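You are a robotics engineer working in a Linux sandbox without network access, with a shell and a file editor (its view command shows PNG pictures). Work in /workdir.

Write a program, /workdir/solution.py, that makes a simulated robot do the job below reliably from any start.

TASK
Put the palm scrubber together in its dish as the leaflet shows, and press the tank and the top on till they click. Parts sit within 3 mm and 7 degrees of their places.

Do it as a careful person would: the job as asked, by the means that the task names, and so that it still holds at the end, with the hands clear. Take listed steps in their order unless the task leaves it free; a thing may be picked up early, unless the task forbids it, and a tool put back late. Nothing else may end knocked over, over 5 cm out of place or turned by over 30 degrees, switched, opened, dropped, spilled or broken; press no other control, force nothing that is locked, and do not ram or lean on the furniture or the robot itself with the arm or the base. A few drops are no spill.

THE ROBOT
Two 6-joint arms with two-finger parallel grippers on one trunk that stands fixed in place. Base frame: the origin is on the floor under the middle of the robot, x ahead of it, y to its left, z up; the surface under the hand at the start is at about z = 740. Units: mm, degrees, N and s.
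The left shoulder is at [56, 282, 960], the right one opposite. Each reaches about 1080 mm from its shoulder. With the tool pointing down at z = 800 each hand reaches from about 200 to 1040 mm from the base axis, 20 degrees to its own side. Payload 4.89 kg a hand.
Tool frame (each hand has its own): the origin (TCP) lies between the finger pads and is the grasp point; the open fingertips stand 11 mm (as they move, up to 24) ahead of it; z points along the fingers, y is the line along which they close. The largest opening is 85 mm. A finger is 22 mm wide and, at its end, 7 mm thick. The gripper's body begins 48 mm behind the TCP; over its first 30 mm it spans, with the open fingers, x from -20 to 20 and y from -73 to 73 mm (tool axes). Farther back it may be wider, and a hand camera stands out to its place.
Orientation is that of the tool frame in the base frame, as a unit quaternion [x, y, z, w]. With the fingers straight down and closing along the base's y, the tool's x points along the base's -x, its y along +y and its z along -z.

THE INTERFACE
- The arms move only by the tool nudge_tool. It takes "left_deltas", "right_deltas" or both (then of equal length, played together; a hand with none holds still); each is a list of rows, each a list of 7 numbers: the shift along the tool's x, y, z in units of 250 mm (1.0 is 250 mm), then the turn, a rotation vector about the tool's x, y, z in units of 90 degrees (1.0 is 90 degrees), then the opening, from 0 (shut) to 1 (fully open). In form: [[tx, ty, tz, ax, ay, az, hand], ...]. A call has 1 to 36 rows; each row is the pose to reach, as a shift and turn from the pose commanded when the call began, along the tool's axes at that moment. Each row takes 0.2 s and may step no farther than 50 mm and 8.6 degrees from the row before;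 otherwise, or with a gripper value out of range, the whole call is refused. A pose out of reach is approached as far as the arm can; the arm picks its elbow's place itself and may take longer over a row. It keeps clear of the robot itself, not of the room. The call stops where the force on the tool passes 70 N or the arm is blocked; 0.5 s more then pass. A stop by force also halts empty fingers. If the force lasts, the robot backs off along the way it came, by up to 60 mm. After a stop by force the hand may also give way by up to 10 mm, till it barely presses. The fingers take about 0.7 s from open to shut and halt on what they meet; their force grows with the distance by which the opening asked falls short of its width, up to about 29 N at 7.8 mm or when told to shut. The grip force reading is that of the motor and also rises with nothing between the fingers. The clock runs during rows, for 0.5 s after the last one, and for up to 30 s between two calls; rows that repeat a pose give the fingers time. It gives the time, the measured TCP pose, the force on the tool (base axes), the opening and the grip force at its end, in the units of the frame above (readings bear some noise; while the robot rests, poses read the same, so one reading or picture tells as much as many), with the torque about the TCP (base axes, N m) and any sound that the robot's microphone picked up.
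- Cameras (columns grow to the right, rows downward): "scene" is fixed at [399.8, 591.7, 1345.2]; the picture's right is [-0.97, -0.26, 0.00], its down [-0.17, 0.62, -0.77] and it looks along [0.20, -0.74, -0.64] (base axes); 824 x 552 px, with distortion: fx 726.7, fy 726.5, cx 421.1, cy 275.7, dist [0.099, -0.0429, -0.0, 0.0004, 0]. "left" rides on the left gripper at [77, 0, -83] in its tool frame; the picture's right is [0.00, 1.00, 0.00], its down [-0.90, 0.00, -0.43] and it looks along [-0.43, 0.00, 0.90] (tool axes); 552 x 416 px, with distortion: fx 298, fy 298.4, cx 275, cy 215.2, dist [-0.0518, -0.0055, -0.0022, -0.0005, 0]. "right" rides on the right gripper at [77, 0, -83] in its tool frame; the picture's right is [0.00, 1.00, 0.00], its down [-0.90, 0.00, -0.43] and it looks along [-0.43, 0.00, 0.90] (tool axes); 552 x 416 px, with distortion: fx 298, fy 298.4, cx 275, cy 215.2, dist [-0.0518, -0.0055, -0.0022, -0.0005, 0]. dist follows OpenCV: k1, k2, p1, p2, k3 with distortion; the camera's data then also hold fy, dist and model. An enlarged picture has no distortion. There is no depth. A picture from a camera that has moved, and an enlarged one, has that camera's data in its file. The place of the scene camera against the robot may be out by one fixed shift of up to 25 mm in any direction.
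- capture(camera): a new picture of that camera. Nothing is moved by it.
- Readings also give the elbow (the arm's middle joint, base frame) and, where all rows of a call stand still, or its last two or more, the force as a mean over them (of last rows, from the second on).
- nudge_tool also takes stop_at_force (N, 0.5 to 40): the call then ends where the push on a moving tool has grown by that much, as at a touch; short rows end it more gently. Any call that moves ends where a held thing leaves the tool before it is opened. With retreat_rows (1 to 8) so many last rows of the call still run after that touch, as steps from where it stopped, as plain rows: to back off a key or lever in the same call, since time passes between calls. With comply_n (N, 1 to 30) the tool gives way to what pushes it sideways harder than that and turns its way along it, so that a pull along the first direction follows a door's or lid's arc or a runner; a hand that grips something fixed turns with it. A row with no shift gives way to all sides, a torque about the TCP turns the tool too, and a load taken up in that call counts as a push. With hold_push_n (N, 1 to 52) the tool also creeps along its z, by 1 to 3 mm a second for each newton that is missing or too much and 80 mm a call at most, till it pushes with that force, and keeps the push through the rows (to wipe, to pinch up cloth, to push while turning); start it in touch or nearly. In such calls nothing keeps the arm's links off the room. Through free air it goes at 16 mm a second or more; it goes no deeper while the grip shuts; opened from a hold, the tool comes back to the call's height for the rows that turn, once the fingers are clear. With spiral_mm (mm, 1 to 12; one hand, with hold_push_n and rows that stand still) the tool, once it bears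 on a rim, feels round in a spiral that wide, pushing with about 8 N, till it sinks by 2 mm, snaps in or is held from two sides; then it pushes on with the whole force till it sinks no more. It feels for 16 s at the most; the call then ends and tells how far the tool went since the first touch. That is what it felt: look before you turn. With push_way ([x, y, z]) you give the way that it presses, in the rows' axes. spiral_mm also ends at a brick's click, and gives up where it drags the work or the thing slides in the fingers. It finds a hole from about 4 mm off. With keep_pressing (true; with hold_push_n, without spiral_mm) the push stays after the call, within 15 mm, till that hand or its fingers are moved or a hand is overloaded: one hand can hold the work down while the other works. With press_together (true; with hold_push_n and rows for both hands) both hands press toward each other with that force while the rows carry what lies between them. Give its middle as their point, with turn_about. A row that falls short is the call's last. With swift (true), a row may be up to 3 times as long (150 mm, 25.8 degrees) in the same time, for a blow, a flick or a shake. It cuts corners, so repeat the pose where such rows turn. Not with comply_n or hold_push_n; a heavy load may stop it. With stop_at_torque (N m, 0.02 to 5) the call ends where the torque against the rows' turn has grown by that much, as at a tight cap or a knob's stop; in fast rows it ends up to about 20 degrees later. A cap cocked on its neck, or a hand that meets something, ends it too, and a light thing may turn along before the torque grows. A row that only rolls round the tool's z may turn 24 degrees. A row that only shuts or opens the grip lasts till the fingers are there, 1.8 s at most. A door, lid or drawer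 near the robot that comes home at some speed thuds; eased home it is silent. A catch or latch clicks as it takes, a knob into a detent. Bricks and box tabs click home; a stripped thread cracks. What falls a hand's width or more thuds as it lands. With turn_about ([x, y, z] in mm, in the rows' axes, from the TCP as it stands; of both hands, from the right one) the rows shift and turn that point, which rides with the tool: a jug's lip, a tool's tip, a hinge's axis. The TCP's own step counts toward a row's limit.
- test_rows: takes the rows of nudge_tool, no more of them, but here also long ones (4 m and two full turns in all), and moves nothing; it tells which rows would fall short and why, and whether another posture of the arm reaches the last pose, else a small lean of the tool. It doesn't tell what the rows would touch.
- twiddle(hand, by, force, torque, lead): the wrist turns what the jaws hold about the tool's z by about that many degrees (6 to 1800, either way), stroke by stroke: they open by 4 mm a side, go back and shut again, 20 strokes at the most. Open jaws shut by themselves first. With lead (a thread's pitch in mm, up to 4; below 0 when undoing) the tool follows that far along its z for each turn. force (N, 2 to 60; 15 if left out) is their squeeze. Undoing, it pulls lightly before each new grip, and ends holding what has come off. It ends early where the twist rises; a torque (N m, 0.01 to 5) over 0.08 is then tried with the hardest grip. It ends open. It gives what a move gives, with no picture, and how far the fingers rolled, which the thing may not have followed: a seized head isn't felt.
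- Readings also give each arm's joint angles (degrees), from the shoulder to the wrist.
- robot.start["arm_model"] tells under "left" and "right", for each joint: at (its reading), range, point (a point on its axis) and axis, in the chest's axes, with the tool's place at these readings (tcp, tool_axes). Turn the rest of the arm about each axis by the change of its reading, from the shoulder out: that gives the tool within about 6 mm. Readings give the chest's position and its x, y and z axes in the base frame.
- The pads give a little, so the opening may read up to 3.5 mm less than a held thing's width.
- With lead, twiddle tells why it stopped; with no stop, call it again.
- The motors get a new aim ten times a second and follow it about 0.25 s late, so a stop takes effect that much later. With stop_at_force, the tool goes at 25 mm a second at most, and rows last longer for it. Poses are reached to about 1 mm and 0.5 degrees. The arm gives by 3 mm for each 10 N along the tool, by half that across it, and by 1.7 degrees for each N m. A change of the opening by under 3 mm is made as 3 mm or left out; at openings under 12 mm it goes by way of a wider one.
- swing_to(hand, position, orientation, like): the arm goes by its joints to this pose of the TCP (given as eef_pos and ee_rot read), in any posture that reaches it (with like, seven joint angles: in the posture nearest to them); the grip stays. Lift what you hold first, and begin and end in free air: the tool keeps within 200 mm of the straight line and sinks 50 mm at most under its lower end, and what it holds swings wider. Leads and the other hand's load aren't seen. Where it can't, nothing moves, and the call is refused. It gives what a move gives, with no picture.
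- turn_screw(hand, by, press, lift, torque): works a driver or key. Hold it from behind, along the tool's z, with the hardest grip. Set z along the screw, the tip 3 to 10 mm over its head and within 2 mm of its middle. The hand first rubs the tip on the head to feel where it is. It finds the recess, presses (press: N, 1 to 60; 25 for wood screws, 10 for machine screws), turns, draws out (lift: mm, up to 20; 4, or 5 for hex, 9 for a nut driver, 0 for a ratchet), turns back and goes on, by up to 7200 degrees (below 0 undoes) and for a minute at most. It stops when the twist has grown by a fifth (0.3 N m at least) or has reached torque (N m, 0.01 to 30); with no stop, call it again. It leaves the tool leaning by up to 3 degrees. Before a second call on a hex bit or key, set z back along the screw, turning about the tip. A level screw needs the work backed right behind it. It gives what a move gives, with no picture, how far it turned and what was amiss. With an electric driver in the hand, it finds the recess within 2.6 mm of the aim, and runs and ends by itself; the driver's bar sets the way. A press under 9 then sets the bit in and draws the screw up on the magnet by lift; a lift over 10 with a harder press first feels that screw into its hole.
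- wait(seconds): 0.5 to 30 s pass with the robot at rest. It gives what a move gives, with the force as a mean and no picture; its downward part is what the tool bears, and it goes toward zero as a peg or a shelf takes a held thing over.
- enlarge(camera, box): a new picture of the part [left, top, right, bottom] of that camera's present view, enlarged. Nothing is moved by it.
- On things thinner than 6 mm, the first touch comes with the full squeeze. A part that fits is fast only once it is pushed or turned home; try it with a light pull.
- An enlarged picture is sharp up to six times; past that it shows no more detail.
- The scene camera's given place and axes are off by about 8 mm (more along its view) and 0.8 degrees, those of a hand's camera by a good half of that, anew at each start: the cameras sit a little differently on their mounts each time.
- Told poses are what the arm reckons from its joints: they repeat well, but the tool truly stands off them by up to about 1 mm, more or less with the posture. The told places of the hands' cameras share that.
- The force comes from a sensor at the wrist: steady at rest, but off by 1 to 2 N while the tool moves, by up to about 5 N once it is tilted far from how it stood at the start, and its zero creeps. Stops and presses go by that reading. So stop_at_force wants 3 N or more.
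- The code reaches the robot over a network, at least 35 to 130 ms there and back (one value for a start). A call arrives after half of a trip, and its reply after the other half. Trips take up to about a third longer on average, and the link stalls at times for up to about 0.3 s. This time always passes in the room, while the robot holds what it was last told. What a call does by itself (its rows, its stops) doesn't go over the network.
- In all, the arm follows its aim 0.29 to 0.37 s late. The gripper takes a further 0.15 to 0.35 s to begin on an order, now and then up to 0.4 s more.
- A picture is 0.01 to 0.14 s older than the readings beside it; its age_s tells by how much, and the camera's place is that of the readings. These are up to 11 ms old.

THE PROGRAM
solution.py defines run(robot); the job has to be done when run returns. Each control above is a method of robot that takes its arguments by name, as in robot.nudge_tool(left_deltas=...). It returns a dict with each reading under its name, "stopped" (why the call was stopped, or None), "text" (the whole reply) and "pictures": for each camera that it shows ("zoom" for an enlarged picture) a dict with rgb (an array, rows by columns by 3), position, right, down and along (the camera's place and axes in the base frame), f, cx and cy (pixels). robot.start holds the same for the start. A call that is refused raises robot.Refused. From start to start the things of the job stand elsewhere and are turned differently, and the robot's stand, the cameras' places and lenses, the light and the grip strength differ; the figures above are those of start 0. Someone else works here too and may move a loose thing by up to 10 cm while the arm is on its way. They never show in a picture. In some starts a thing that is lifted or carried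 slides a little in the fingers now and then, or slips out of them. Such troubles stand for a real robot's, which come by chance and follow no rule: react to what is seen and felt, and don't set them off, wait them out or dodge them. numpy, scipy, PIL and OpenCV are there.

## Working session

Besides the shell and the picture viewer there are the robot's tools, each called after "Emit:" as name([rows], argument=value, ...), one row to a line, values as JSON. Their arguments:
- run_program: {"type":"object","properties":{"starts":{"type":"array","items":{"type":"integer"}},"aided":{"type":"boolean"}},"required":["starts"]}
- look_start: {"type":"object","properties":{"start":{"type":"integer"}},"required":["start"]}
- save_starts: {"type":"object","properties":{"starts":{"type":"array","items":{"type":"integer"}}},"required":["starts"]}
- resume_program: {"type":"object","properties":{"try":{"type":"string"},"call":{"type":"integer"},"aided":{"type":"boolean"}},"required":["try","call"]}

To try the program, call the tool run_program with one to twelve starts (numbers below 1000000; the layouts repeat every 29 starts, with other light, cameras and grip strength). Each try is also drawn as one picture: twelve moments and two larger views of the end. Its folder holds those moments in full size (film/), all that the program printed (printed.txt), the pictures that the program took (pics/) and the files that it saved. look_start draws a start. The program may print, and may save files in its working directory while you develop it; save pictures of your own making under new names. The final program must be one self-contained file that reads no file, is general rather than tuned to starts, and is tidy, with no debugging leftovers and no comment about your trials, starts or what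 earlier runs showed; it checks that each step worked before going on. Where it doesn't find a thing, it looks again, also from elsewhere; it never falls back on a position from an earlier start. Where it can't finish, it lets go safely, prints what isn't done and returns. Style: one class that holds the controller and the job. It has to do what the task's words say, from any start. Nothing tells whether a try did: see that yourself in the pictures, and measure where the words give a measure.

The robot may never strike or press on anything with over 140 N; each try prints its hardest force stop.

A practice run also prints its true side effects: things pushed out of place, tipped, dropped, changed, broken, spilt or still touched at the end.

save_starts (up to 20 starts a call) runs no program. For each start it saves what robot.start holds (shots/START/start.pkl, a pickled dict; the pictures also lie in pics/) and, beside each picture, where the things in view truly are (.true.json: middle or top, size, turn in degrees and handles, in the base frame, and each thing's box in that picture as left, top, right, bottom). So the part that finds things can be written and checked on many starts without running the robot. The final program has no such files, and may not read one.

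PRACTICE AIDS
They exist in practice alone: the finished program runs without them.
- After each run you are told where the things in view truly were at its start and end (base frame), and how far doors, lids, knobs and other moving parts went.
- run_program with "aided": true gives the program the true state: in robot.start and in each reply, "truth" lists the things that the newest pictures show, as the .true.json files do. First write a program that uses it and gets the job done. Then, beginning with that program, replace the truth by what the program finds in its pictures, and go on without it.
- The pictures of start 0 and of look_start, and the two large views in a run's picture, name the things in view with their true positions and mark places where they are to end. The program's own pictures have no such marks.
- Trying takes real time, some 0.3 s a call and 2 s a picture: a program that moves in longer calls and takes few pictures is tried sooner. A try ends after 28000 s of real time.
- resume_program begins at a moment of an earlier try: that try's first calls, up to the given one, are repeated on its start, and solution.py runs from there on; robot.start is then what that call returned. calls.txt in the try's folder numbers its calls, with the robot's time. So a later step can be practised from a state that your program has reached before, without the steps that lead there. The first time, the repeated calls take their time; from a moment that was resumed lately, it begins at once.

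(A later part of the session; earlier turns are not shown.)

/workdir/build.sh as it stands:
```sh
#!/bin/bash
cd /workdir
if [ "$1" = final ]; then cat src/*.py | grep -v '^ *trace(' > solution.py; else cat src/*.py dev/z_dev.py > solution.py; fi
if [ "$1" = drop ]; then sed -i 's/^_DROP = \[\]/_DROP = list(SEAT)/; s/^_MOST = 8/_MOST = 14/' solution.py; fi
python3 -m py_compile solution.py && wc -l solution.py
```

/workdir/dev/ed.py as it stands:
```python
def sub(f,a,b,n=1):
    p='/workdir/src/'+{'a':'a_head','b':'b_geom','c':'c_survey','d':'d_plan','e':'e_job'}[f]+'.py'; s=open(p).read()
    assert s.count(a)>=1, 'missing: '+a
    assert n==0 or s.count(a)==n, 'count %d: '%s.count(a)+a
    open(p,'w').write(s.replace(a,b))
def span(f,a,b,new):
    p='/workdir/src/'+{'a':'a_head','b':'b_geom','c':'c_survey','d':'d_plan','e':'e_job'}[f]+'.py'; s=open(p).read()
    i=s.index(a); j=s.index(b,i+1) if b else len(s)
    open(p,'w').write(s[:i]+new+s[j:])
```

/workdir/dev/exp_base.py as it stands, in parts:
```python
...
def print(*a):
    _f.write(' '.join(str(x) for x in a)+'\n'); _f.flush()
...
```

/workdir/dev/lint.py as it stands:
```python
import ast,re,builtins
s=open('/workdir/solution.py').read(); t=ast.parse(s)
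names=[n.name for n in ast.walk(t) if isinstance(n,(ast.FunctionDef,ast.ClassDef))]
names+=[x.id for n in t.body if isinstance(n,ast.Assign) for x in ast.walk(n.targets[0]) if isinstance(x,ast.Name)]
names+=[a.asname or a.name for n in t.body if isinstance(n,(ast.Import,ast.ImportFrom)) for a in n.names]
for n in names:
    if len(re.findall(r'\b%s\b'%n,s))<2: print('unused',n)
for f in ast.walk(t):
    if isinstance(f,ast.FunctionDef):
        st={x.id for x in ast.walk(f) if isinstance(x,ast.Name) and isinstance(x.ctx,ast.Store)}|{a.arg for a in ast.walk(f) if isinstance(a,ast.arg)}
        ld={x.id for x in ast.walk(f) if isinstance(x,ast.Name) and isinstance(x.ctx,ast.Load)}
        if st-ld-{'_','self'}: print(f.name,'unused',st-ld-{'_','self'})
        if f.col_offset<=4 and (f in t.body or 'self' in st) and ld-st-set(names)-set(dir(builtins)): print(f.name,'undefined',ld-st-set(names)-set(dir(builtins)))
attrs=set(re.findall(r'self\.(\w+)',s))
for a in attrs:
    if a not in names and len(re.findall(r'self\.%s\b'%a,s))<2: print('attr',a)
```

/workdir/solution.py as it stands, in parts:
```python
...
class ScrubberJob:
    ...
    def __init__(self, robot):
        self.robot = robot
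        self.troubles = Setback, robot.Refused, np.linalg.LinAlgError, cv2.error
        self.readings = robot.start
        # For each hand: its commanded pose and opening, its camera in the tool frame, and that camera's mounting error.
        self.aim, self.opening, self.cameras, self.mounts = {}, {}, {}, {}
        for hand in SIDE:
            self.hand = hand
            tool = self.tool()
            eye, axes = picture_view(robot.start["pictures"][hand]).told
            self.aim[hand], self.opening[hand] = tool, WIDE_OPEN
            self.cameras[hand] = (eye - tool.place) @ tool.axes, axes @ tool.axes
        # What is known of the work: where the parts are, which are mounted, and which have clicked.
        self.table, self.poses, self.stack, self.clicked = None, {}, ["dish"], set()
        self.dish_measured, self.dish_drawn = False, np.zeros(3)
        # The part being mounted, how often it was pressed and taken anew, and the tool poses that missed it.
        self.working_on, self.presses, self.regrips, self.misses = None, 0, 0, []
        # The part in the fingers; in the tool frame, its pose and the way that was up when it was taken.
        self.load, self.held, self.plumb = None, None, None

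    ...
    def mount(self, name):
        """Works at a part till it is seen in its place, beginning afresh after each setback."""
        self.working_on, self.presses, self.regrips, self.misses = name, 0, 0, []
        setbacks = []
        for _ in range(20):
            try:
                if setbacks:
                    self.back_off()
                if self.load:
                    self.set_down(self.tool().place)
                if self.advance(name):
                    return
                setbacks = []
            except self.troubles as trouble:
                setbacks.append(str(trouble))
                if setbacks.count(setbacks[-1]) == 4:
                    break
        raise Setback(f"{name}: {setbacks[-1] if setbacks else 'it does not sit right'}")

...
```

```bash
cd /workdir && cat > /tmp/e.py <<'E'
exec(open('dev/ed.py').read())
sub('e','''                setbacks.append(str(trouble))
''','''                print(f"Setback with the {name}: {trouble}.")
                setbacks.append(str(trouble))
''')
sub('e','np.linalg.LinAlgError, cv2.error','ValueError, cv2.error')
E
python3 /tmp/e.py; ./build.sh final; awk 'length>120' solution.py; python3 dev/lint.py; grep -nE "trace|open\(|pickle|truth|error\(" solution.py; cp -r src /tmp/src_v8; grep -n "def flanks" -A52 solution.py
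```

```text
1527 solution.py
unused __init__
mount undefined {'trouble'}
run undefined {'trouble'}
781:def flanks(name, axis):
782-    """How far a part with this axis (tool frame) reaches from its middle toward each finger."""
783-    return np.array([depth_below_middle(name, side * axis[[2, 0, 1]]) for side in (1, -1)])
784-
785-
786-def grip_width(name, held):
787-    return GRIP_WIDTH[name] if abs(held.axis[1]) < 0.3 else flanks(name, held.axis).sum()
788-
789-
790-def end_grips(name):
791-    """Poses in the tool frame in which a part is held by its ends, squarely or aslant."""
792-    held = []
793-    for axis, x in product(directions(30), (0, -9, 9)):
794-        axis = axis[[0, 2, 1]]
795-        near, far = flanks(name, axis)
796-        if abs(axis[1]) > 0.3:
797-            held.append(about_middle(name, [x, (near - far) / 2, tip_ahead(near + far) - grip_depth(name)], axis))
798-    return held
799-
800-
801-def grip_depth(name):
802-    return min(RADIUS[name] * 0.83, 12)
803-
804-
805-def side_grips(name, purpose):
806-    """Poses in the tool frame in which to hold a part, to "mount" it, to "stand" it up or to "lay" it down.
807-
808-    Each comes from the angle between tool and part, and from where the fingertips' lower corner lies:
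809-    how far above the part's foot and how far beside its axis.
810-    """
811-    low, waist = GRIP_HEIGHT[name], WAIST[name]
812-    if purpose == "mount":
813-        shapes = [(25, low, 2)] if name == "seal" else [(0, low, 11), (12, low, 7), (24, low, 5)]
814-    else:
815-        shapes = []
816-        for pitch in (40, 50) if purpose == "stand" else (90, 75, 105, 135):
817-            sin, cos = np.sin(np.radians(pitch)), np.cos(np.radians(pitch))
818-            beside = max(22 * cos, 0) - grip_depth(name)
819-            shapes.append((pitch, max(2, waist - 11 * sin + (beside - 11 * cos) * cos / sin), beside))
820-    held = []
821-    for (pitch, height, beside), side, y in product(shapes, (1, -1), (-20.6, 20.6) if name == "seal" else (0,)):
822-        axis, outward = (turn([0, side, 0], pitch) @ v for v in (-UP, [side, 0, 0]))
823-        corner = np.array([11 * side, y, tip_ahead(GRIP_WIDTH[name])])
824-        held.append(Pose(corner - axis * height - outward * beside, axis))
825-    return held
826-
827-
828-def best_tool(hand, held, pose, opening, table, parts):
829-    """The cost and the tool pose of the easiest way to have a part, held so, at `pose`; the pose is None if none."""
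830-    best = np.inf, None
831-    for spin in range(0, 360, 15):
832-        axes = turn(pose.axis, spin) @ frame(pose.axis, (0, 1, 0.001)) @ frame(held.axis, (0, 1, 0.001)).T
833-        tool = Tool(pose.foot - axes @ held.foot, axes)
```

Emit:
run_program(starts=[242,247,255,256,257,258,259,260,238,239,243,244])

```text
start 242: the program ran to its end; ended at 393 s after 247 calls; force stops 0; side effects: none; picture: runs/057_start242/film.png
truly, at the start (base frame, mm): scrubber dish middle [647.0, 7.0, 764.0], turned -90.0 degrees; bristle head middle [693.0, 120.0, 773.0], turned 75.0 degrees; soap valve middle [724.0, 186.0, 764.0], turned 97.0 degrees; tank seal middle [557.0, 155.0, 756.0], turned 78.0 degrees; pump spring middle [521.0, 65.0, 751.0], turned 86.0 degrees; soap tank middle [704.0, -120.0, 779.0], turned 85.0 degrees; pump top middle [598.0, -115.0, 768.0], turned -25.0 degrees; striped glass cloth middle [548.0, 355.0, 750.0], its own corners [[651.0, 456.0, 745.0], [490.0, 482.0, 741.0], [454.0, 241.0, 741.0], [642.0, 241.0, 743.0]], 55% lying open; small grey board middle [647.0, 7.0, 747.0], turned -90.0 degrees; checked tea towel middle [757.0, 351.0, 754.0], its own corners [[804.0, 387.0, 748.0], [701.0, 464.0, 726.0], [655.0, 235.0, 748.0], [867.0, 257.0, 741.0]], 37% lying open; tray divider middle [625.0, -217.0, 766.0], turned 0.0 degrees; scrubber leaflet middle [881.0, 14.0, 874.0], turned -95.0 degrees; cloth tray middle [655.0, -380.0, 760.0], turned -90.0 degrees
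truly, at the end (base frame, mm): scrubber dish middle [647.0, 7.0, 764.0], turned -90.0 degrees; bristle head middle [648.0, 8.0, 779.0], turned 60.0 degrees; soap valve middle [648.0, 8.0, 797.0], turned 84.0 degrees; tank seal middle [648.0, 8.0, 789.0], turned 67.0 degrees; pump spring middle [647.0, 7.0, 845.0], turned -106.0 degrees; soap tank middle [648.0, 8.0, 819.0], turned 101.0 degrees; pump top middle [648.0, 8.0, 850.0], turned -2.0 degrees; lemon curd jar middle [535.0, -610.0, 766.0], turned -90.0 degrees; striped glass cloth middle [548.0, 355.0, 750.0], its own corners [[651.0, 456.0, 745.0], [490.0, 482.0, 741.0], [454.0, 241.0, 741.0], [642.0, 241.0, 743.0]], 55% lying open; plum jam jar middle [525.0, -705.0, 766.0], turned -90.0 degrees; shortbread box middle [655.0, -610.0, 756.0], turned 3.0 degrees; cloth tray middle [655.0, -380.0, 760.0], turned -90.0 degrees; fudge box middle [640.0, -700.0, 755.0], turned -4.0 degrees; tray divider middle [625.0, -217.0, 766.0], turned 0.0 degrees; checked tea towel middle [757.0, 351.0, 754.0], its own corners [[804.0, 387.0, 748.0], [701.0, 464.0, 726.0], [655.0, 235.0, 748.0], [867.0, 257.0, 741.0]], 37% lying open; brown carton left bottom flap middle [550.0, -855.0, 748.0], turned to 0.0 degrees (shut 90.0, open 0.0)
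truly, parts that move: brown carton left bottom flap turns from 90 (shut) to 0 (open) degrees: 0 at the start, 0 to 0 on the way, 0 at the end
The scrubber is put together.

start 247: the program ran to its end; ended at 360 s after 220 calls; force stops 0; side effects: none; picture: runs/057_start247/film.png
truly, at the start (base frame, mm): scrubber dish middle [642.0, 25.0, 764.0], turned -170.0 degrees; bristle head middle [763.0, 223.0, 768.0], turned 43.0 degrees; soap valve middle [556.0, -121.0, 764.0], turned -115.0 degrees; tank seal middle [549.0, 216.0, 756.0], turned -1.0 degrees; pump spring middle [521.0, 84.0, 751.0], turned -89.0 degrees; soap tank middle [758.0, 64.0, 774.0], turned 31.0 degrees; pump top middle [535.0, 26.0, 764.0], turned -165.0 degrees; tray divider middle [625.0, -167.0, 766.0], turned 0.0 degrees; cloth tray middle [655.0, -330.0, 760.0], turned -90.0 degrees; checked tea towel middle [757.0, 401.0, 754.0], its own corners [[804.0, 437.0, 748.0], [701.0, 514.0, 726.0], [655.0, 285.0, 748.0], [867.0, 307.0, 741.0]], 37% lying open; striped glass cloth middle [548.0, 405.0, 750.0], its own corners [[651.0, 506.0, 745.0], [490.0, 532.0, 741.0], [454.0, 291.0, 741.0], [642.0, 291.0, 743.0]], 55% lying open; small grey board middle [645.0, 70.0, 747.0], turned -90.0 degrees; lemon curd jar middle [535.0, -560.0, 766.0], turned -90.0 degrees; shortbread box middle [655.0, -560.0, 756.0], turned 3.0 degrees
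truly, at the end (base frame, mm): scrubber dish middle [642.0, 25.0, 764.0], turned -170.0 degrees; bristle head middle [644.0, 24.0, 779.0], turned 10.0 degrees; tank seal middle [644.0, 24.0, 789.0], turned -9.0 degrees; pump spring middle [644.0, 24.0, 845.0], turned -16.0 degrees; soap tank middle [644.0, 24.0, 819.0], turned 13.0 degrees; pump top middle [644.0, 24.0, 850.0], turned -167.0 degrees; lemon curd jar middle [535.0, -560.0, 766.0], turned -90.0 degrees; striped glass cloth middle [548.0, 405.0, 750.0], its own corners [[651.0, 506.0, 745.0], [490.0, 532.0, 741.0], [454.0, 291.0, 741.0], [642.0, 291.0, 743.0]], 55% lying open; plum jam jar middle [525.0, -655.0, 766.0], turned -90.0 degrees; shortbread box middle [655.0, -560.0, 756.0], turned 3.0 degrees; fudge box middle [640.0, -650.0, 755.0], turned -4.0 degrees; cloth tray middle [655.0, -330.0, 760.0], turned -90.0 degrees; brown carton left bottom flap middle [550.0, -805.0, 748.0], turned to 0.0 degrees (shut 90.0, open 0.0); checked tea towel middle [757.0, 401.0, 754.0], its own corners [[804.0, 437.0, 748.0], [701.0, 514.0, 726.0], [655.0, 285.0, 748.0], [867.0, 307.0, 741.0]], 37% lying open; brown carton front bottom flap middle [546.0, -830.0, 742.0], turned to 0.0 degrees (shut 90.0, open 0.0); brown carton left wall middle [625.0, -805.0, 748.0], turned to 2.0 degrees (shut 90.0, open 0.0)
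truly, parts that move: brown carton left bottom flap turns from 90 (shut) to 0 (open) degrees: 0 at the start, 0 to 0 on the way, 0 at the end; brown carton front bottom flap turns from 90 (shut) to 0 (open) degrees: 0 at the start, 0 to 0 on the way, 0 at the end; brown carton left wall turns from 90 (shut) to 0 (open) degrees: 2 at the start, 2 to 2 on the way, 2 at the end
The scrubber is put together.

start 255: the program ran to its end; ended at 519 s after 335 calls; force stops 0; side effects: none; picture: runs/057_start255/film.png
truly, at the start (base frame, mm): scrubber dish middle [648.0, 106.0, 764.0], turned -155.0 degrees; bristle head middle [768.0, 138.0, 773.0], turned 160.0 degrees; soap valve middle [658.0, -165.0, 764.0], turned 176.0 degrees; tank seal middle [596.0, -1.0, 754.0], turned -59.0 degrees; pump spring middle [714.0, -123.0, 763.0], turned 13.0 degrees; soap tank middle [835.0, -119.0, 766.0], turned -88.0 degrees; pump top middle [720.0, -202.0, 768.0], turned -113.0 degrees; striped glass cloth middle [598.0, 305.0, 750.0], its own corners [[701.0, 406.0, 745.0], [540.0, 432.0, 741.0], [504.0, 191.0, 741.0], [692.0, 191.0, 743.0]], 55% lying open; cloth tray middle [705.0, -430.0, 760.0], turned -90.0 degrees; tray divider middle [675.0, -267.0, 766.0], turned 0.0 degrees; checked tea towel middle [807.0, 301.0, 754.0], its own corners [[854.0, 337.0, 748.0], [751.0, 414.0, 726.0], [705.0, 185.0, 748.0], [917.0, 207.0, 741.0]], 37% lying open; shortbread box middle [705.0, -660.0, 756.0], turned 3.0 degrees; lemon curd jar middle [585.0, -660.0, 766.0], turned -90.0 degrees; small grey board middle [696.0, -27.0, 747.0], turned -89.0 degrees; fudge box middle [690.0, -750.0, 755.0], turned -4.0 degrees; plum jam jar middle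 [575.0, -755.0, 766.0], turned -90.0 degrees
truly, at the end (base frame, mm): scrubber dish middle [649.0, 106.0, 764.0], turned -155.0 degrees; bristle head middle [650.0, 107.0, 779.0], turned 174.0 degrees; tank seal middle [650.0, 106.0, 789.0], turned -94.0 degrees; soap tank middle [650.0, 107.0, 819.0], turned 116.0 degrees; pump top middle [650.0, 107.0, 850.0], turned -129.0 degrees; lemon curd jar middle [585.0, -660.0, 766.0], turned -90.0 degrees; striped glass cloth middle [598.0, 305.0, 750.0], its own corners [[701.0, 406.0, 745.0], [540.0, 432.0, 741.0], [504.0, 191.0, 741.0], [692.0, 191.0, 743.0]], 55% lying open; plum jam jar middle [575.0, -755.0, 766.0], turned -90.0 degrees; cloth tray middle [705.0, -430.0, 760.0], turned -90.0 degrees; shortbread box middle [705.0, -660.0, 756.0], turned 3.0 degrees; tray divider middle [675.0, -267.0, 766.0], turned 0.0 degrees; fudge box middle [690.0, -750.0, 755.0], turned -4.0 degrees
Setback with the tank: it does not go in.
Setback with the spring: it has moved.
The scrubber is put together.

start 256: the program ran to its end; ended at 447 s after 288 calls; force stops 0; side effects: none; picture: runs/057_start256/film.png
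truly, at the start (base frame, mm): scrubber dish middle [691.0, -110.0, 764.0], turned 25.0 degrees; bristle head middle [794.0, 61.0, 773.0], turned -130.0 degrees; soap valve middle [809.0, -107.0, 764.0], turned -30.0 degrees; tank seal middle [700.0, 90.0, 756.0], turned -147.0 degrees; pump spring middle [779.0, -256.0, 763.0], turned 45.0 degrees; soap tank middle [845.0, -42.0, 779.0], turned 119.0 degrees; pump top middle [641.0, -212.0, 764.0], turned 148.0 degrees; tray divider middle [725.0, -317.0, 766.0], turned 0.0 degrees; cloth tray middle [755.0, -480.0, 760.0], turned -90.0 degrees; striped glass cloth middle [647.0, 255.0, 750.0], its own corners [[751.0, 356.0, 745.0], [590.0, 382.0, 741.0], [554.0, 141.0, 741.0], [742.0, 142.0, 743.0]], 55% lying open; lemon curd jar middle [635.0, -710.0, 766.0], turned -90.0 degrees
truly, at the end (base frame, mm): scrubber dish middle [692.0, -110.0, 764.0], turned 25.0 degrees; bristle head middle [692.0, -109.0, 779.0], turned -146.0 degrees; tank seal middle [693.0, -109.0, 789.0], turned -160.0 degrees; pump spring middle [692.0, -110.0, 845.0], turned 60.0 degrees; soap tank middle [692.0, -109.0, 819.0], turned 118.0 degrees; pump top middle [692.0, -109.0, 850.0], turned 156.0 degrees; lemon curd jar middle [635.0, -710.0, 766.0], turned -90.0 degrees; striped glass cloth middle [647.0, 255.0, 750.0], its own corners [[751.0, 356.0, 745.0], [590.0, 382.0, 741.0], [554.0, 141.0, 741.0], [742.0, 142.0, 743.0]], 55% lying open; cloth tray middle [755.0, -480.0, 760.0], turned -90.0 degrees; tray divider middle [725.0, -317.0, 766.0], turned 0.0 degrees; plum jam jar middle [625.0, -805.0, 766.0], turned -90.0 degrees
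Setback with the top: it does not go in.
The scrubber is put together.

start 257: the program ran to its end; ended at 380 s after 240 calls; force stops 0; side effects: none; picture: runs/057_start257/film.png
truly, at the start (base frame, mm): scrubber dish middle [595.0, -94.0, 764.0], turned -89.0 degrees; bristle head middle [707.0, 59.0, 768.0], turned 88.0 degrees; soap valve middle [697.0, -52.0, 752.0], turned 57.0 degrees; tank seal middle [592.0, 62.0, 756.0], turned 46.0 degrees; pump spring middle [498.0, 74.0, 763.0], turned -6.0 degrees; soap tank middle [591.0, -191.0, 779.0], turned 29.0 degrees; pump top middle [484.0, -129.0, 763.0], turned 102.0 degrees; checked tea towel middle [707.0, 251.0, 754.0], its own corners [[754.0, 287.0, 748.0], [651.0, 364.0, 726.0], [605.0, 135.0, 748.0], [817.0, 157.0, 741.0]], 37% lying open; striped glass cloth middle [498.0, 255.0, 750.0], its own corners [[601.0, 356.0, 745.0], [440.0, 382.0, 741.0], [404.0, 141.0, 741.0], [592.0, 141.0, 743.0]], 55% lying open; tray divider middle [575.0, -317.0, 766.0], turned 0.0 degrees; scrubber leaflet middle [841.0, -121.0, 874.0], turned -90.0 degrees; small grey board middle [595.0, -94.0, 747.0], turned -89.0 degrees; cloth tray middle [605.0, -480.0, 760.0], turned -90.0 degrees
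truly, at the end (base frame, mm): scrubber dish middle [596.0, -94.0, 764.0], turned -89.0 degrees; bristle head middle [597.0, -93.0, 779.0], turned 71.0 degrees; soap valve middle [597.0, -93.0, 797.0], turned 53.0 degrees; tank seal middle [596.0, -93.0, 789.0], turned 22.0 degrees; pump spring middle [597.0, -93.0, 845.0], turned -32.0 degrees; soap tank middle [597.0, -93.0, 819.0], turned 25.0 degrees; pump top middle [597.0, -93.0, 850.0], turned 99.0 degrees; cloth tray middle [605.0, -480.0, 760.0], turned -90.0 degrees; lemon curd jar middle [485.0, -710.0, 766.0], turned -90.0 degrees; tray divider middle [575.0, -317.0, 766.0], turned 0.0 degrees; striped glass cloth middle [498.0, 255.0, 750.0], its own corners [[601.0, 356.0, 745.0], [440.0, 382.0, 741.0], [404.0, 141.0, 741.0], [592.0, 141.0, 743.0]], 55% lying open; shortbread box middle [605.0, -710.0, 756.0], turned 3.0 degrees; plum jam jar middle [475.0, -805.0, 766.0], turned -90.0 degrees; fudge box middle [590.0, -800.0, 755.0], turned -4.0 degrees; checked tea towel middle [707.0, 251.0, 754.0], its own corners [[754.0, 287.0, 748.0], [651.0, 364.0, 726.0], [605.0, 135.0, 748.0], [817.0, 157.0, 741.0]], 37% lying open
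Setback with the seal: it slipped out of the fingers.
The scrubber is put together.

start 258: the program ran to its end; ended at 335 s after 214 calls; force stops 0; side effects: none; picture: runs/057_start258/film.png
truly, at the start (base frame, mm): scrubber dish middle [499.0, -6.0, 764.0], turned 114.0 degrees; bristle head middle [657.0, -108.0, 773.0], turned -163.0 degrees; soap valve middle [656.0, -28.0, 764.0], turned -104.0 degrees; tank seal middle [635.0, 82.0, 756.0], turned 26.0 degrees; pump spring middle [505.0, 93.0, 763.0], turned -35.0 degrees; soap tank middle [665.0, -206.0, 779.0], turned 170.0 degrees; pump top middle [512.0, -190.0, 768.0], turned -36.0 degrees; cloth tray middle [605.0, -430.0, 760.0], turned -90.0 degrees; checked tea towel middle [707.0, 301.0, 754.0], its own corners [[754.0, 337.0, 748.0], [651.0, 414.0, 726.0], [605.0, 185.0, 748.0], [817.0, 207.0, 741.0]], 37% lying open; tray divider middle [575.0, -267.0, 766.0], turned 0.0 degrees; striped glass cloth middle [498.0, 305.0, 750.0], its own corners [[601.0, 406.0, 745.0], [440.0, 432.0, 741.0], [404.0, 191.0, 741.0], [592.0, 191.0, 743.0]], 55% lying open; shortbread box middle [605.0, -660.0, 756.0], turned 3.0 degrees; scrubber leaflet middle [829.0, -47.0, 874.0], turned -89.0 degrees; small grey board middle [581.0, -40.0, 747.0], turned -93.0 degrees; lemon curd jar middle [485.0, -660.0, 766.0], turned -90.0 degrees
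truly, at the end (base frame, mm): scrubber dish middle [517.0, -6.0, 764.0], turned 115.0 degrees; bristle head middle [518.0, -5.0, 779.0], turned -149.0 degrees; soap valve middle [518.0, -6.0, 797.0], turned -103.0 degrees; tank seal middle [518.0, -5.0, 789.0], turned 21.0 degrees; pump spring middle [517.0, -5.0, 845.0], turned -46.0 degrees; soap tank middle [518.0, -5.0, 819.0], turned 154.0 degrees; pump top middle [518.0, -5.0, 850.0], turned -23.0 degrees; lemon curd jar middle [485.0, -660.0, 766.0], turned -90.0 degrees; cloth tray middle [605.0, -430.0, 760.0], turned -90.0 degrees; striped glass cloth middle [498.0, 305.0, 750.0], its own corners [[601.0, 406.0, 745.0], [440.0, 432.0, 741.0], [404.0, 191.0, 741.0], [592.0, 191.0, 743.0]], 55% lying open; shortbread box middle [605.0, -660.0, 756.0], turned 3.0 degrees; plum jam jar middle [475.0, -755.0, 766.0], turned -90.0 degrees; tray divider middle [575.0, -267.0, 766.0], turned 0.0 degrees; fudge box middle [590.0, -750.0, 755.0], turned -4.0 degrees; checked tea towel middle [707.0, 301.0, 754.0], its own corners [[754.0, 337.0, 748.0], [651.0, 414.0, 726.0], [605.0, 185.0, 748.0], [817.0, 207.0, 741.0]], 37% lying open
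The scrubber is put together.

start 259: the program ran to its end; ended at 138 s after 86 calls; force stops 0; side effects: none; picture: runs/057_start259/film.png
truly, at the start (base frame, mm): scrubber dish middle [619.0, -37.0, 764.0], turned 13.0 degrees; bristle head middle [657.0, 131.0, 773.0], turned -21.0 degrees; soap valve middle [763.0, 151.0, 764.0], turned 176.0 degrees; tank seal middle [721.0, -52.0, 756.0], turned 28.0 degrees; pump spring middle [671.0, -133.0, 763.0], turned 14.0 degrees; soap tank middle [774.0, -196.0, 779.0], turned -81.0 degrees; pump top middle [638.0, -204.0, 768.0], turned -59.0 degrees; tray divider middle [675.0, -267.0, 766.0], turned 0.0 degrees; striped glass cloth middle [598.0, 305.0, 750.0], its own corners [[701.0, 406.0, 745.0], [540.0, 432.0, 741.0], [504.0, 191.0, 741.0], [692.0, 191.0, 743.0]], 55% lying open; cloth tray middle [705.0, -430.0, 760.0], turned -90.0 degrees; small grey board middle [706.0, -31.0, 747.0], turned -92.0 degrees; checked tea towel middle [807.0, 301.0, 754.0], its own corners [[854.0, 337.0, 748.0], [751.0, 414.0, 726.0], [705.0, 185.0, 748.0], [917.0, 207.0, 741.0]], 37% lying open
truly, at the end (base frame, mm): scrubber dish middle [636.0, -38.0, 764.0], turned 14.0 degrees; bristle head middle [657.0, 131.0, 773.0], turned -21.0 degrees; soap valve middle [763.0, 151.0, 764.0], turned 176.0 degrees; tank seal middle [721.0, -52.0, 756.0], turned 28.0 degrees; pump spring middle [671.0, -133.0, 763.0], turned 14.0 degrees; soap tank middle [774.0, -196.0, 779.0], turned -81.0 degrees; pump top middle [638.0, -204.0, 768.0], turned -59.0 degrees; lemon curd jar middle [585.0, -660.0, 766.0], turned -90.0 degrees; striped glass cloth middle [598.0, 305.0, 750.0], its own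 corners [[701.0, 406.0, 745.0], [540.0, 432.0, 741.0], [504.0, 191.0, 741.0], [692.0, 191.0, 743.0]], 55% lying open; plum jam jar middle [575.0, -755.0, 766.0], turned -90.0 degrees; cloth tray middle [705.0, -430.0, 760.0], turned -90.0 degrees; shortbread box middle [705.0, -660.0, 756.0], turned 3.0 degrees; tray divider middle [675.0, -267.0, 766.0], turned 0.0 degrees; fudge box middle [690.0, -750.0, 755.0], turned -4.0 degrees
Setback with the head: it has moved.
Setback with the head: it has moved.
Setback with the head: it has moved.
Setback with the head: it has moved.
Not done (head: it has moved). Still to be mounted: head, valve, seal, tank, spring, top

start 260: the program ran to its end; ended at 330 s after 209 calls; force stops 0; side effects: none; picture: runs/057_start260/film.png
truly, at the start (base frame, mm): scrubber dish middle [513.0, 124.0, 764.0], turned 24.0 degrees; bristle head middle [634.0, 156.0, 773.0], turned 63.0 degrees; soap valve middle [687.0, 279.0, 764.0], turned 129.0 degrees; tank seal middle [594.0, 245.0, 756.0], turned -164.0 degrees; pump spring middle [630.0, -42.0, 763.0], turned -140.0 degrees; soap tank middle [667.0, 31.0, 779.0], turned -115.0 degrees; pump top middle [508.0, -71.0, 765.0], turned -138.0 degrees; tray divider middle [575.0, -117.0, 766.0], turned 0.0 degrees; cloth tray middle [605.0, -280.0, 760.0], turned -90.0 degrees; checked tea towel middle [707.0, 451.0, 754.0], its own corners [[754.0, 487.0, 748.0], [651.0, 564.0, 726.0], [605.0, 335.0, 748.0], [817.0, 357.0, 741.0]], 37% lying open; striped glass cloth middle [498.0, 455.0, 750.0], its own corners [[601.0, 556.0, 745.0], [440.0, 582.0, 741.0], [404.0, 341.0, 741.0], [592.0, 341.0, 743.0]], 55% lying open; small grey board middle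 [595.0, 120.0, 747.0], turned -90.0 degrees; scrubber leaflet middle [845.0, 97.0, 874.0], turned -83.0 degrees
truly, at the end (base frame, mm): scrubber dish middle [528.0, 123.0, 764.0], turned 24.0 degrees; bristle head middle [529.0, 123.0, 779.0], turned 61.0 degrees; soap valve middle [529.0, 123.0, 797.0], turned 107.0 degrees; tank seal middle [529.0, 123.0, 789.0], turned 173.0 degrees; soap tank middle [529.0, 123.0, 819.0], turned -117.0 degrees; pump top middle [529.0, 123.0, 850.0], turned -68.0 degrees; lemon curd jar middle [485.0, -510.0, 766.0], turned -90.0 degrees; plum jam jar middle [475.0, -605.0, 766.0], turned -90.0 degrees; striped glass cloth middle [498.0, 455.0, 750.0], its own corners [[601.0, 556.0, 745.0], [440.0, 582.0, 741.0], [404.0, 341.0, 741.0], [592.0, 341.0, 743.0]], 55% lying open; shortbread box middle [605.0, -510.0, 756.0], turned 3.0 degrees; fudge box middle [590.0, -600.0, 755.0], turned -4.0 degrees; brown carton left bottom flap middle [500.0, -755.0, 748.0], turned to 0.0 degrees (shut 90.0, open 0.0); cloth tray middle [605.0, -280.0, 760.0], turned -90.0 degrees; checked tea towel middle [707.0, 451.0, 754.0], its own corners [[754.0, 487.0, 748.0], [651.0, 564.0, 726.0], [605.0, 335.0, 748.0], [817.0, 357.0, 741.0]], 37% lying open; brown carton front bottom flap middle [496.0, -780.0, 742.0], turned to 0.0 degrees (shut 90.0, open 0.0); brown carton left wall middle [575.0, -755.0, 748.0], turned to 2.0 degrees (shut 90.0, open 0.0)
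truly, parts that move: brown carton left bottom flap turns from 90 (shut) to 0 (open) degrees: 0 at the start, 0 to 0 on the way, 0 at the end; brown carton front bottom flap turns from 90 (shut) to 0 (open) degrees: 0 at the start, 0 to 0 on the way, 0 at the end; brown carton left wall turns from 90 (shut) to 0 (open) degrees: 2 at the start, 2 to 2 on the way, 2 at the end
The scrubber is put together.

start 238: the program ran to its end; ended at 412 s after 277 calls; force stops 0; side effects: none; picture: runs/057_start238/film.png
truly, at the start (base frame, mm): scrubber dish middle [493.0, 18.0, 763.0], turned 68.0 degrees; bristle head middle [643.0, 173.0, 773.0], turned -16.0 degrees; soap valve middle [472.0, -160.0, 747.0], turned 98.0 degrees; tank seal middle [560.0, 180.0, 756.0], turned -90.0 degrees; pump spring middle [689.0, -38.0, 763.0], turned -19.0 degrees; soap tank middle [673.0, -136.0, 779.0], turned 159.0 degrees; pump top middle [600.0, 7.0, 768.0], turned 60.0 degrees; tray divider middle [575.0, -217.0, 766.0], turned 0.0 degrees; cloth tray middle [605.0, -380.0, 760.0], turned -90.0 degrees; scrubber leaflet middle [829.0, 2.0, 874.0], turned -89.0 degrees; small grey board middle [595.0, 20.0, 747.0], turned -90.0 degrees; checked tea towel middle [707.0, 351.0, 754.0], its own corners [[754.0, 387.0, 748.0], [651.0, 464.0, 726.0], [605.0, 235.0, 748.0], [817.0, 257.0, 741.0]], 37% lying open; striped glass cloth middle [498.0, 355.0, 750.0], its own corners [[601.0, 456.0, 745.0], [440.0, 482.0, 741.0], [404.0, 241.0, 741.0], [592.0, 241.0, 743.0]], 55% lying open
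truly, at the end (base frame, mm): scrubber dish middle [525.0, 27.0, 764.0], turned 70.0 degrees; bristle head middle [526.0, 28.0, 779.0], turned -30.0 degrees; soap valve middle [525.0, 28.0, 797.0], turned 74.0 degrees; tank seal middle [525.0, 28.0, 789.0], turned -106.0 degrees; pump spring middle [526.0, 28.0, 845.0], turned -7.0 degrees; soap tank middle [526.0, 28.0, 819.0], turned 176.0 degrees; pump top middle [526.0, 28.0, 850.0], turned 75.0 degrees; lemon curd jar middle [485.0, -610.0, 766.0], turned -90.0 degrees; striped glass cloth middle [498.0, 355.0, 750.0], its own corners [[601.0, 456.0, 745.0], [440.0, 482.0, 741.0], [404.0, 241.0, 741.0], [592.0, 241.0, 743.0]], 55% lying open; plum jam jar middle [475.0, -705.0, 766.0], turned -90.0 degrees; shortbread box middle [605.0, -610.0, 756.0], turned 3.0 degrees; cloth tray middle [605.0, -380.0, 760.0], turned -90.0 degrees; fudge box middle [590.0, -700.0, 755.0], turned -4.0 degrees; tray divider middle [575.0, -217.0, 766.0], turned 0.0 degrees; checked tea towel middle [707.0, 351.0, 754.0], its own corners [[754.0, 387.0, 748.0], [651.0, 464.0, 726.0], [605.0, 235.0, 748.0], [817.0, 257.0, 741.0]], 37% lying open; brown carton left bottom flap middle [500.0, -855.0, 748.0], turned to 0.0 degrees (shut 90.0, open 0.0)
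truly, parts that move: brown carton left bottom flap turns from 90 (shut) to 0 (open) degrees: 0 at the start, 0 to 0 on the way, 0 at the end
Setback with the valve: it has moved.
The scrubber is put together.

start 239: the program ran to its end; ended at 380 s after 243 calls; force stops 0; side effects: none; picture: runs/057_start239/film.png
truly, at the start (base frame, mm): scrubber dish middle [607.0, -82.0, 764.0], turned -87.0 degrees; bristle head middle [711.0, 91.0, 768.0], turned -172.0 degrees; soap valve middle [633.0, 51.0, 764.0], turned 111.0 degrees; tank seal middle [593.0, -228.0, 756.0], turned 58.0 degrees; pump spring middle [673.0, -162.0, 763.0], turned 28.0 degrees; soap tank middle [718.0, -70.0, 775.0], turned -61.0 degrees; pump top middle [679.0, -253.0, 768.0], turned 146.0 degrees; tray divider middle [675.0, -317.0, 766.0], turned 0.0 degrees; striped glass cloth middle [597.0, 255.0, 750.0], its own corners [[701.0, 356.0, 745.0], [540.0, 382.0, 741.0], [504.0, 141.0, 741.0], [692.0, 142.0, 743.0]], 55% lying open; cloth tray middle [705.0, -480.0, 760.0], turned -90.0 degrees; small grey board middle [607.0, -82.0, 747.0], turned -87.0 degrees; checked tea towel middle [807.0, 252.0, 754.0], its own corners [[854.0, 288.0, 748.0], [751.0, 364.0, 726.0], [704.0, 135.0, 748.0], [917.0, 158.0, 741.0]], 37% lying open
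truly, at the end (base frame, mm): scrubber dish middle [608.0, -82.0, 764.0], turned -87.0 degrees; bristle head middle [608.0, -81.0, 779.0], turned -139.0 degrees; soap valve middle [608.0, -80.0, 797.0], turned 91.0 degrees; tank seal middle [609.0, -81.0, 789.0], turned 69.0 degrees; pump spring middle [608.0, -81.0, 845.0], turned 30.0 degrees; soap tank middle [608.0, -81.0, 819.0], turned -64.0 degrees; pump top middle [608.0, -81.0, 850.0], turned 99.0 degrees; lemon curd jar middle [585.0, -710.0, 766.0], turned -90.0 degrees; cloth tray middle [705.0, -480.0, 760.0], turned -90.0 degrees; striped glass cloth middle [597.0, 255.0, 750.0], its own corners [[701.0, 356.0, 745.0], [540.0, 382.0, 741.0], [504.0, 141.0, 741.0], [692.0, 142.0, 743.0]], 55% lying open; tray divider middle [675.0, -317.0, 766.0], turned 0.0 degrees; plum jam jar middle [575.0, -805.0, 766.0], turned -90.0 degrees; shortbread box middle [705.0, -710.0, 756.0], turned 3.0 degrees
Setback with the top: it has slid in the fingers.
The scrubber is put together.

start 243: the program ran to its end; ended at 330 s after 227 calls; force stops 0; side effects: none; picture: runs/057_start243/film.png
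truly, at the start (base frame, mm): scrubber dish middle [666.0, -144.0, 764.0], turned 60.0 degrees; bristle head middle [643.0, 126.0, 773.0], turned -95.0 degrees; soap valve middle [486.0, 69.0, 747.0], turned 86.0 degrees; tank seal middle [563.0, 125.0, 756.0], turned -93.0 degrees; pump spring middle [509.0, -48.0, 763.0], turned -38.0 degrees; soap tank middle [705.0, -33.0, 774.0], turned 163.0 degrees; pump top middle [493.0, -131.0, 768.0], turned 57.0 degrees; cloth tray middle [605.0, -430.0, 760.0], turned -90.0 degrees; tray divider middle [575.0, -267.0, 766.0], turned 0.0 degrees; striped glass cloth middle [498.0, 305.0, 750.0], its own corners [[601.0, 406.0, 745.0], [440.0, 432.0, 741.0], [404.0, 191.0, 741.0], [592.0, 191.0, 743.0]], 55% lying open; small grey board middle [591.0, -36.0, 747.0], turned -93.0 degrees; checked tea towel middle [707.0, 301.0, 754.0], its own corners [[754.0, 337.0, 748.0], [651.0, 414.0, 726.0], [605.0, 185.0, 748.0], [817.0, 207.0, 741.0]], 37% lying open; shortbread box middle [605.0, -660.0, 756.0], turned 3.0 degrees; scrubber leaflet middle [853.0, -70.0, 874.0], turned -89.0 degrees
truly, at the end (base frame, mm): scrubber dish middle [653.0, -143.0, 764.0], turned 59.0 degrees; bristle head middle [653.0, -142.0, 779.0], turned -111.0 degrees; soap valve middle [653.0, -143.0, 797.0], turned 41.0 degrees; tank seal middle [654.0, -143.0, 789.0], turned -110.0 degrees; pump spring middle [654.0, -142.0, 845.0], turned -61.0 degrees; soap tank middle [653.0, -142.0, 819.0], turned 162.0 degrees; pump top middle [653.0, -142.0, 850.0], turned 56.0 degrees; lemon curd jar middle [485.0, -660.0, 766.0], turned -90.0 degrees; cloth tray middle [605.0, -430.0, 760.0], turned -90.0 degrees; striped glass cloth middle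 [498.0, 305.0, 750.0], its own corners [[601.0, 406.0, 745.0], [440.0, 432.0, 741.0], [404.0, 191.0, 741.0], [592.0, 191.0, 743.0]], 55% lying open; shortbread box middle [605.0, -660.0, 756.0], turned 3.0 degrees; plum jam jar middle [475.0, -755.0, 766.0], turned -90.0 degrees; tray divider middle [575.0, -267.0, 766.0], turned 0.0 degrees; fudge box middle [590.0, -750.0, 755.0], turned -4.0 degrees; checked tea towel middle [707.0, 301.0, 754.0], its own corners [[754.0, 337.0, 748.0], [651.0, 414.0, 726.0], [605.0, 185.0, 748.0], [817.0, 207.0, 741.0]], 37% lying open
The scrubber is put together.

start 244: the program ran to its end; ended at 383 s after 245 calls; force stops 0; side effects: none; picture: runs/057_start244/film.png
truly, at the start (base frame, mm): scrubber dish middle [595.0, 69.0, 764.0], turned -127.0 degrees; bristle head middle [803.0, 221.0, 767.0], turned 18.0 degrees; soap valve middle [743.0, 29.0, 764.0], turned -168.0 degrees; tank seal middle [792.0, 16.0, 754.0], turned -179.0 degrees; pump spring middle [712.0, 173.0, 763.0], turned -72.0 degrees; soap tank middle [635.0, -100.0, 779.0], turned 29.0 degrees; pump top middle [728.0, -97.0, 768.0], turned 79.0 degrees; tray divider middle [675.0, -167.0, 766.0], turned 0.0 degrees; cloth tray middle [705.0, -330.0, 760.0], turned -90.0 degrees; striped glass cloth middle [598.0, 405.0, 750.0], its own corners [[701.0, 506.0, 745.0], [540.0, 532.0, 741.0], [504.0, 291.0, 741.0], [692.0, 291.0, 743.0]], 55% lying open; small grey board middle [689.0, 73.0, 747.0], turned -88.0 degrees; scrubber leaflet middle [955.0, 36.0, 874.0], turned -89.0 degrees; lemon curd jar middle [585.0, -560.0, 766.0], turned -90.0 degrees
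truly, at the end (base frame, mm): scrubber dish middle [621.0, 70.0, 764.0], turned -125.0 degrees; bristle head middle [622.0, 70.0, 779.0], turned 3.0 degrees; soap valve middle [622.0, 69.0, 797.0], turned -162.0 degrees; tank seal middle [622.0, 70.0, 789.0], turned 176.0 degrees; pump spring middle [621.0, 70.0, 845.0], turned -70.0 degrees; soap tank middle [622.0, 70.0, 819.0], turned 46.0 degrees; pump top middle [622.0, 70.0, 850.0], turned 79.0 degrees; lemon curd jar middle [585.0, -560.0, 766.0], turned -90.0 degrees; striped glass cloth middle [598.0, 405.0, 750.0], its own corners [[701.0, 506.0, 745.0], [540.0, 532.0, 741.0], [504.0, 291.0, 741.0], [692.0, 291.0, 743.0]], 55% lying open; plum jam jar middle [575.0, -655.0, 766.0], turned -90.0 degrees; shortbread box middle [705.0, -560.0, 756.0], turned 3.0 degrees; fudge box middle [690.0, -650.0, 755.0], turned -4.0 degrees; cloth tray middle [705.0, -330.0, 760.0], turned -90.0 degrees; brown carton left bottom flap middle [600.0, -805.0, 748.0], turned to 0.0 degrees (shut 90.0, open 0.0); brown carton front bottom flap middle [596.0, -830.0, 742.0], turned to 0.0 degrees (shut 90.0, open 0.0)
truly, parts that move: brown carton left bottom flap turns from 90 (shut) to 0 (open) degrees: 0 at the start, 0 to 0 on the way, 0 at the end; brown carton front bottom flap turns from 90 (shut) to 0 (open) degrees: 0 at the start, 0 to 0 on the way, 0 at the end
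Setback with the tank: it has moved.
The scrubber is put together.
```

```bash
cd /workdir && cp solution.py /tmp/solution_v8.py; ./build.sh
```

```text
1606 solution.py
```

Emit:
run_program(starts=[259,255,256], aided=true)

```text
start 259: the program ran to its end; ended at 408 s after 260 calls; force stops 0; side effects: none; picture: runs/058_start259/film.png
truly, at the start (base frame, mm): scrubber dish middle [619.0, -37.0, 764.0], turned 13.0 degrees; bristle head middle [657.0, 131.0, 773.0], turned -21.0 degrees; soap valve middle [763.0, 151.0, 764.0], turned 176.0 degrees; tank seal middle [721.0, -52.0, 756.0], turned 28.0 degrees; pump spring middle [671.0, -133.0, 763.0], turned 14.0 degrees; soap tank middle [774.0, -196.0, 779.0], turned -81.0 degrees; pump top middle [638.0, -204.0, 768.0], turned -59.0 degrees; tray divider middle [675.0, -267.0, 766.0], turned 0.0 degrees; striped glass cloth middle [598.0, 305.0, 750.0], its own corners [[701.0, 406.0, 745.0], [540.0, 432.0, 741.0], [504.0, 191.0, 741.0], [692.0, 191.0, 743.0]], 55% lying open; cloth tray middle [705.0, -430.0, 760.0], turned -90.0 degrees; small grey board middle [706.0, -31.0, 747.0], turned -92.0 degrees; checked tea towel middle [807.0, 301.0, 754.0], its own corners [[854.0, 337.0, 748.0], [751.0, 414.0, 726.0], [705.0, 185.0, 748.0], [917.0, 207.0, 741.0]], 37% lying open
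truly, at the end (base frame, mm): scrubber dish middle [638.0, -38.0, 764.0], turned 13.0 degrees; bristle head middle [638.0, -37.0, 779.0], turned -38.0 degrees; soap valve middle [638.0, -37.0, 797.0], turned 160.0 degrees; tank seal middle [638.0, -37.0, 789.0], turned 27.0 degrees; pump spring middle [638.0, -37.0, 845.0], turned 12.0 degrees; soap tank middle [638.0, -37.0, 819.0], turned -80.0 degrees; pump top middle [638.0, -37.0, 850.0], turned -109.0 degrees; lemon curd jar middle [585.0, -660.0, 766.0], turned -90.0 degrees; striped glass cloth middle [598.0, 305.0, 750.0], its own corners [[701.0, 406.0, 745.0], [540.0, 432.0, 741.0], [504.0, 191.0, 741.0], [692.0, 191.0, 743.0]], 55% lying open; plum jam jar middle [575.0, -755.0, 766.0], turned -90.0 degrees; cloth tray middle [705.0, -430.0, 760.0], turned -90.0 degrees; shortbread box middle [705.0, -660.0, 756.0], turned 3.0 degrees; tray divider middle [675.0, -267.0, 766.0], turned 0.0 degrees; fudge box middle [690.0, -750.0, 755.0], turned -4.0 degrees
Setback with the tank: it has moved.
The scrubber is put together.

start 255: the program ran to its end; ended at 636 s after 410 calls; force stops 0; side effects: none; picture: runs/058_start255/film.png
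truly, at the start (base frame, mm): scrubber dish middle [648.0, 106.0, 764.0], turned -155.0 degrees; bristle head middle [768.0, 138.0, 773.0], turned 160.0 degrees; soap valve middle [658.0, -165.0, 764.0], turned 176.0 degrees; tank seal middle [596.0, -1.0, 754.0], turned -59.0 degrees; pump spring middle [714.0, -123.0, 763.0], turned 13.0 degrees; soap tank middle [835.0, -119.0, 766.0], turned -88.0 degrees; pump top middle [720.0, -202.0, 768.0], turned -113.0 degrees; striped glass cloth middle [598.0, 305.0, 750.0], its own corners [[701.0, 406.0, 745.0], [540.0, 432.0, 741.0], [504.0, 191.0, 741.0], [692.0, 191.0, 743.0]], 55% lying open; cloth tray middle [705.0, -430.0, 760.0], turned -90.0 degrees; tray divider middle [675.0, -267.0, 766.0], turned 0.0 degrees; checked tea towel middle [807.0, 301.0, 754.0], its own corners [[854.0, 337.0, 748.0], [751.0, 414.0, 726.0], [705.0, 185.0, 748.0], [917.0, 207.0, 741.0]], 37% lying open; shortbread box middle [705.0, -660.0, 756.0], turned 3.0 degrees; lemon curd jar middle [585.0, -660.0, 766.0], turned -90.0 degrees; small grey board middle [696.0, -27.0, 747.0], turned -89.0 degrees; fudge box middle [690.0, -750.0, 755.0], turned -4.0 degrees; plum jam jar middle [575.0, -755.0, 766.0], turned -90.0 degrees
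truly, at the end (base frame, mm): scrubber dish middle [649.0, 106.0, 764.0], turned -155.0 degrees; bristle head middle [650.0, 106.0, 779.0], turned 175.0 degrees; tank seal middle [650.0, 107.0, 789.0], turned -72.0 degrees; soap tank middle [650.0, 106.0, 819.0], turned 116.0 degrees; pump top middle [650.0, 106.0, 850.0], turned -139.0 degrees; lemon curd jar middle [585.0, -660.0, 766.0], turned -90.0 degrees; striped glass cloth middle [598.0, 305.0, 750.0], its own corners [[701.0, 406.0, 745.0], [540.0, 432.0, 741.0], [504.0, 191.0, 741.0], [692.0, 191.0, 743.0]], 55% lying open; plum jam jar middle [575.0, -755.0, 766.0], turned -90.0 degrees; cloth tray middle [705.0, -430.0, 760.0], turned -90.0 degrees; shortbread box middle [705.0, -660.0, 756.0], turned 3.0 degrees; tray divider middle [675.0, -267.0, 766.0], turned 0.0 degrees; fudge box middle [690.0, -750.0, 755.0], turned -4.0 degrees
Setback with the valve: it has moved.
Setback with the valve: it has slid in the fingers.
Setback with the top: it has slid in the fingers.
Setback with the top: it does not go in.
The scrubber is put together.

start 256: the program ran to its end; ended at 269 s after 166 calls; force stops 0; side effects: none; picture: runs/058_start256/film.png
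truly, at the start (base frame, mm): scrubber dish middle [691.0, -110.0, 764.0], turned 25.0 degrees; bristle head middle [794.0, 61.0, 773.0], turned -130.0 degrees; soap valve middle [809.0, -107.0, 764.0], turned -30.0 degrees; tank seal middle [700.0, 90.0, 756.0], turned -147.0 degrees; pump spring middle [779.0, -256.0, 763.0], turned 45.0 degrees; soap tank middle [845.0, -42.0, 779.0], turned 119.0 degrees; pump top middle [641.0, -212.0, 764.0], turned 148.0 degrees; tray divider middle [725.0, -317.0, 766.0], turned 0.0 degrees; cloth tray middle [755.0, -480.0, 760.0], turned -90.0 degrees; striped glass cloth middle [647.0, 255.0, 750.0], its own corners [[751.0, 356.0, 745.0], [590.0, 382.0, 741.0], [554.0, 141.0, 741.0], [742.0, 142.0, 743.0]], 55% lying open; lemon curd jar middle [635.0, -710.0, 766.0], turned -90.0 degrees
truly, at the end (base frame, mm): scrubber dish middle [691.0, -110.0, 764.0], turned 25.0 degrees; bristle head middle [692.0, -111.0, 779.0], turned -146.0 degrees; soap valve middle [691.0, -111.0, 797.0], turned -33.0 degrees; tank seal middle [691.0, -112.0, 797.0], turned -157.0 degrees; pump spring middle [779.0, -256.0, 763.0], turned 45.0 degrees; soap tank middle [845.0, -42.0, 779.0], turned 119.0 degrees; pump top middle [640.0, -212.0, 764.0], turned 148.0 degrees; lemon curd jar middle [635.0, -710.0, 766.0], turned -90.0 degrees; striped glass cloth middle [647.0, 255.0, 750.0], its own corners [[751.0, 356.0, 745.0], [590.0, 382.0, 741.0], [554.0, 141.0, 741.0], [742.0, 142.0, 743.0]], 55% lying open; cloth tray middle [755.0, -480.0, 760.0], turned -90.0 degrees; tray divider middle [725.0, -317.0, 766.0], turned 0.0 degrees; plum jam jar middle [625.0, -805.0, 766.0], turned -90.0 degrees
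Setback with the seal: the fingers cannot get at it.
Setback with the seal: the fingers cannot get at it.
Setback with the seal: the fingers cannot get at it.
Setback with the seal: the fingers cannot get at it.
Not done (seal: the fingers cannot get at it). Still to be mounted: seal, tank, spring, top
```

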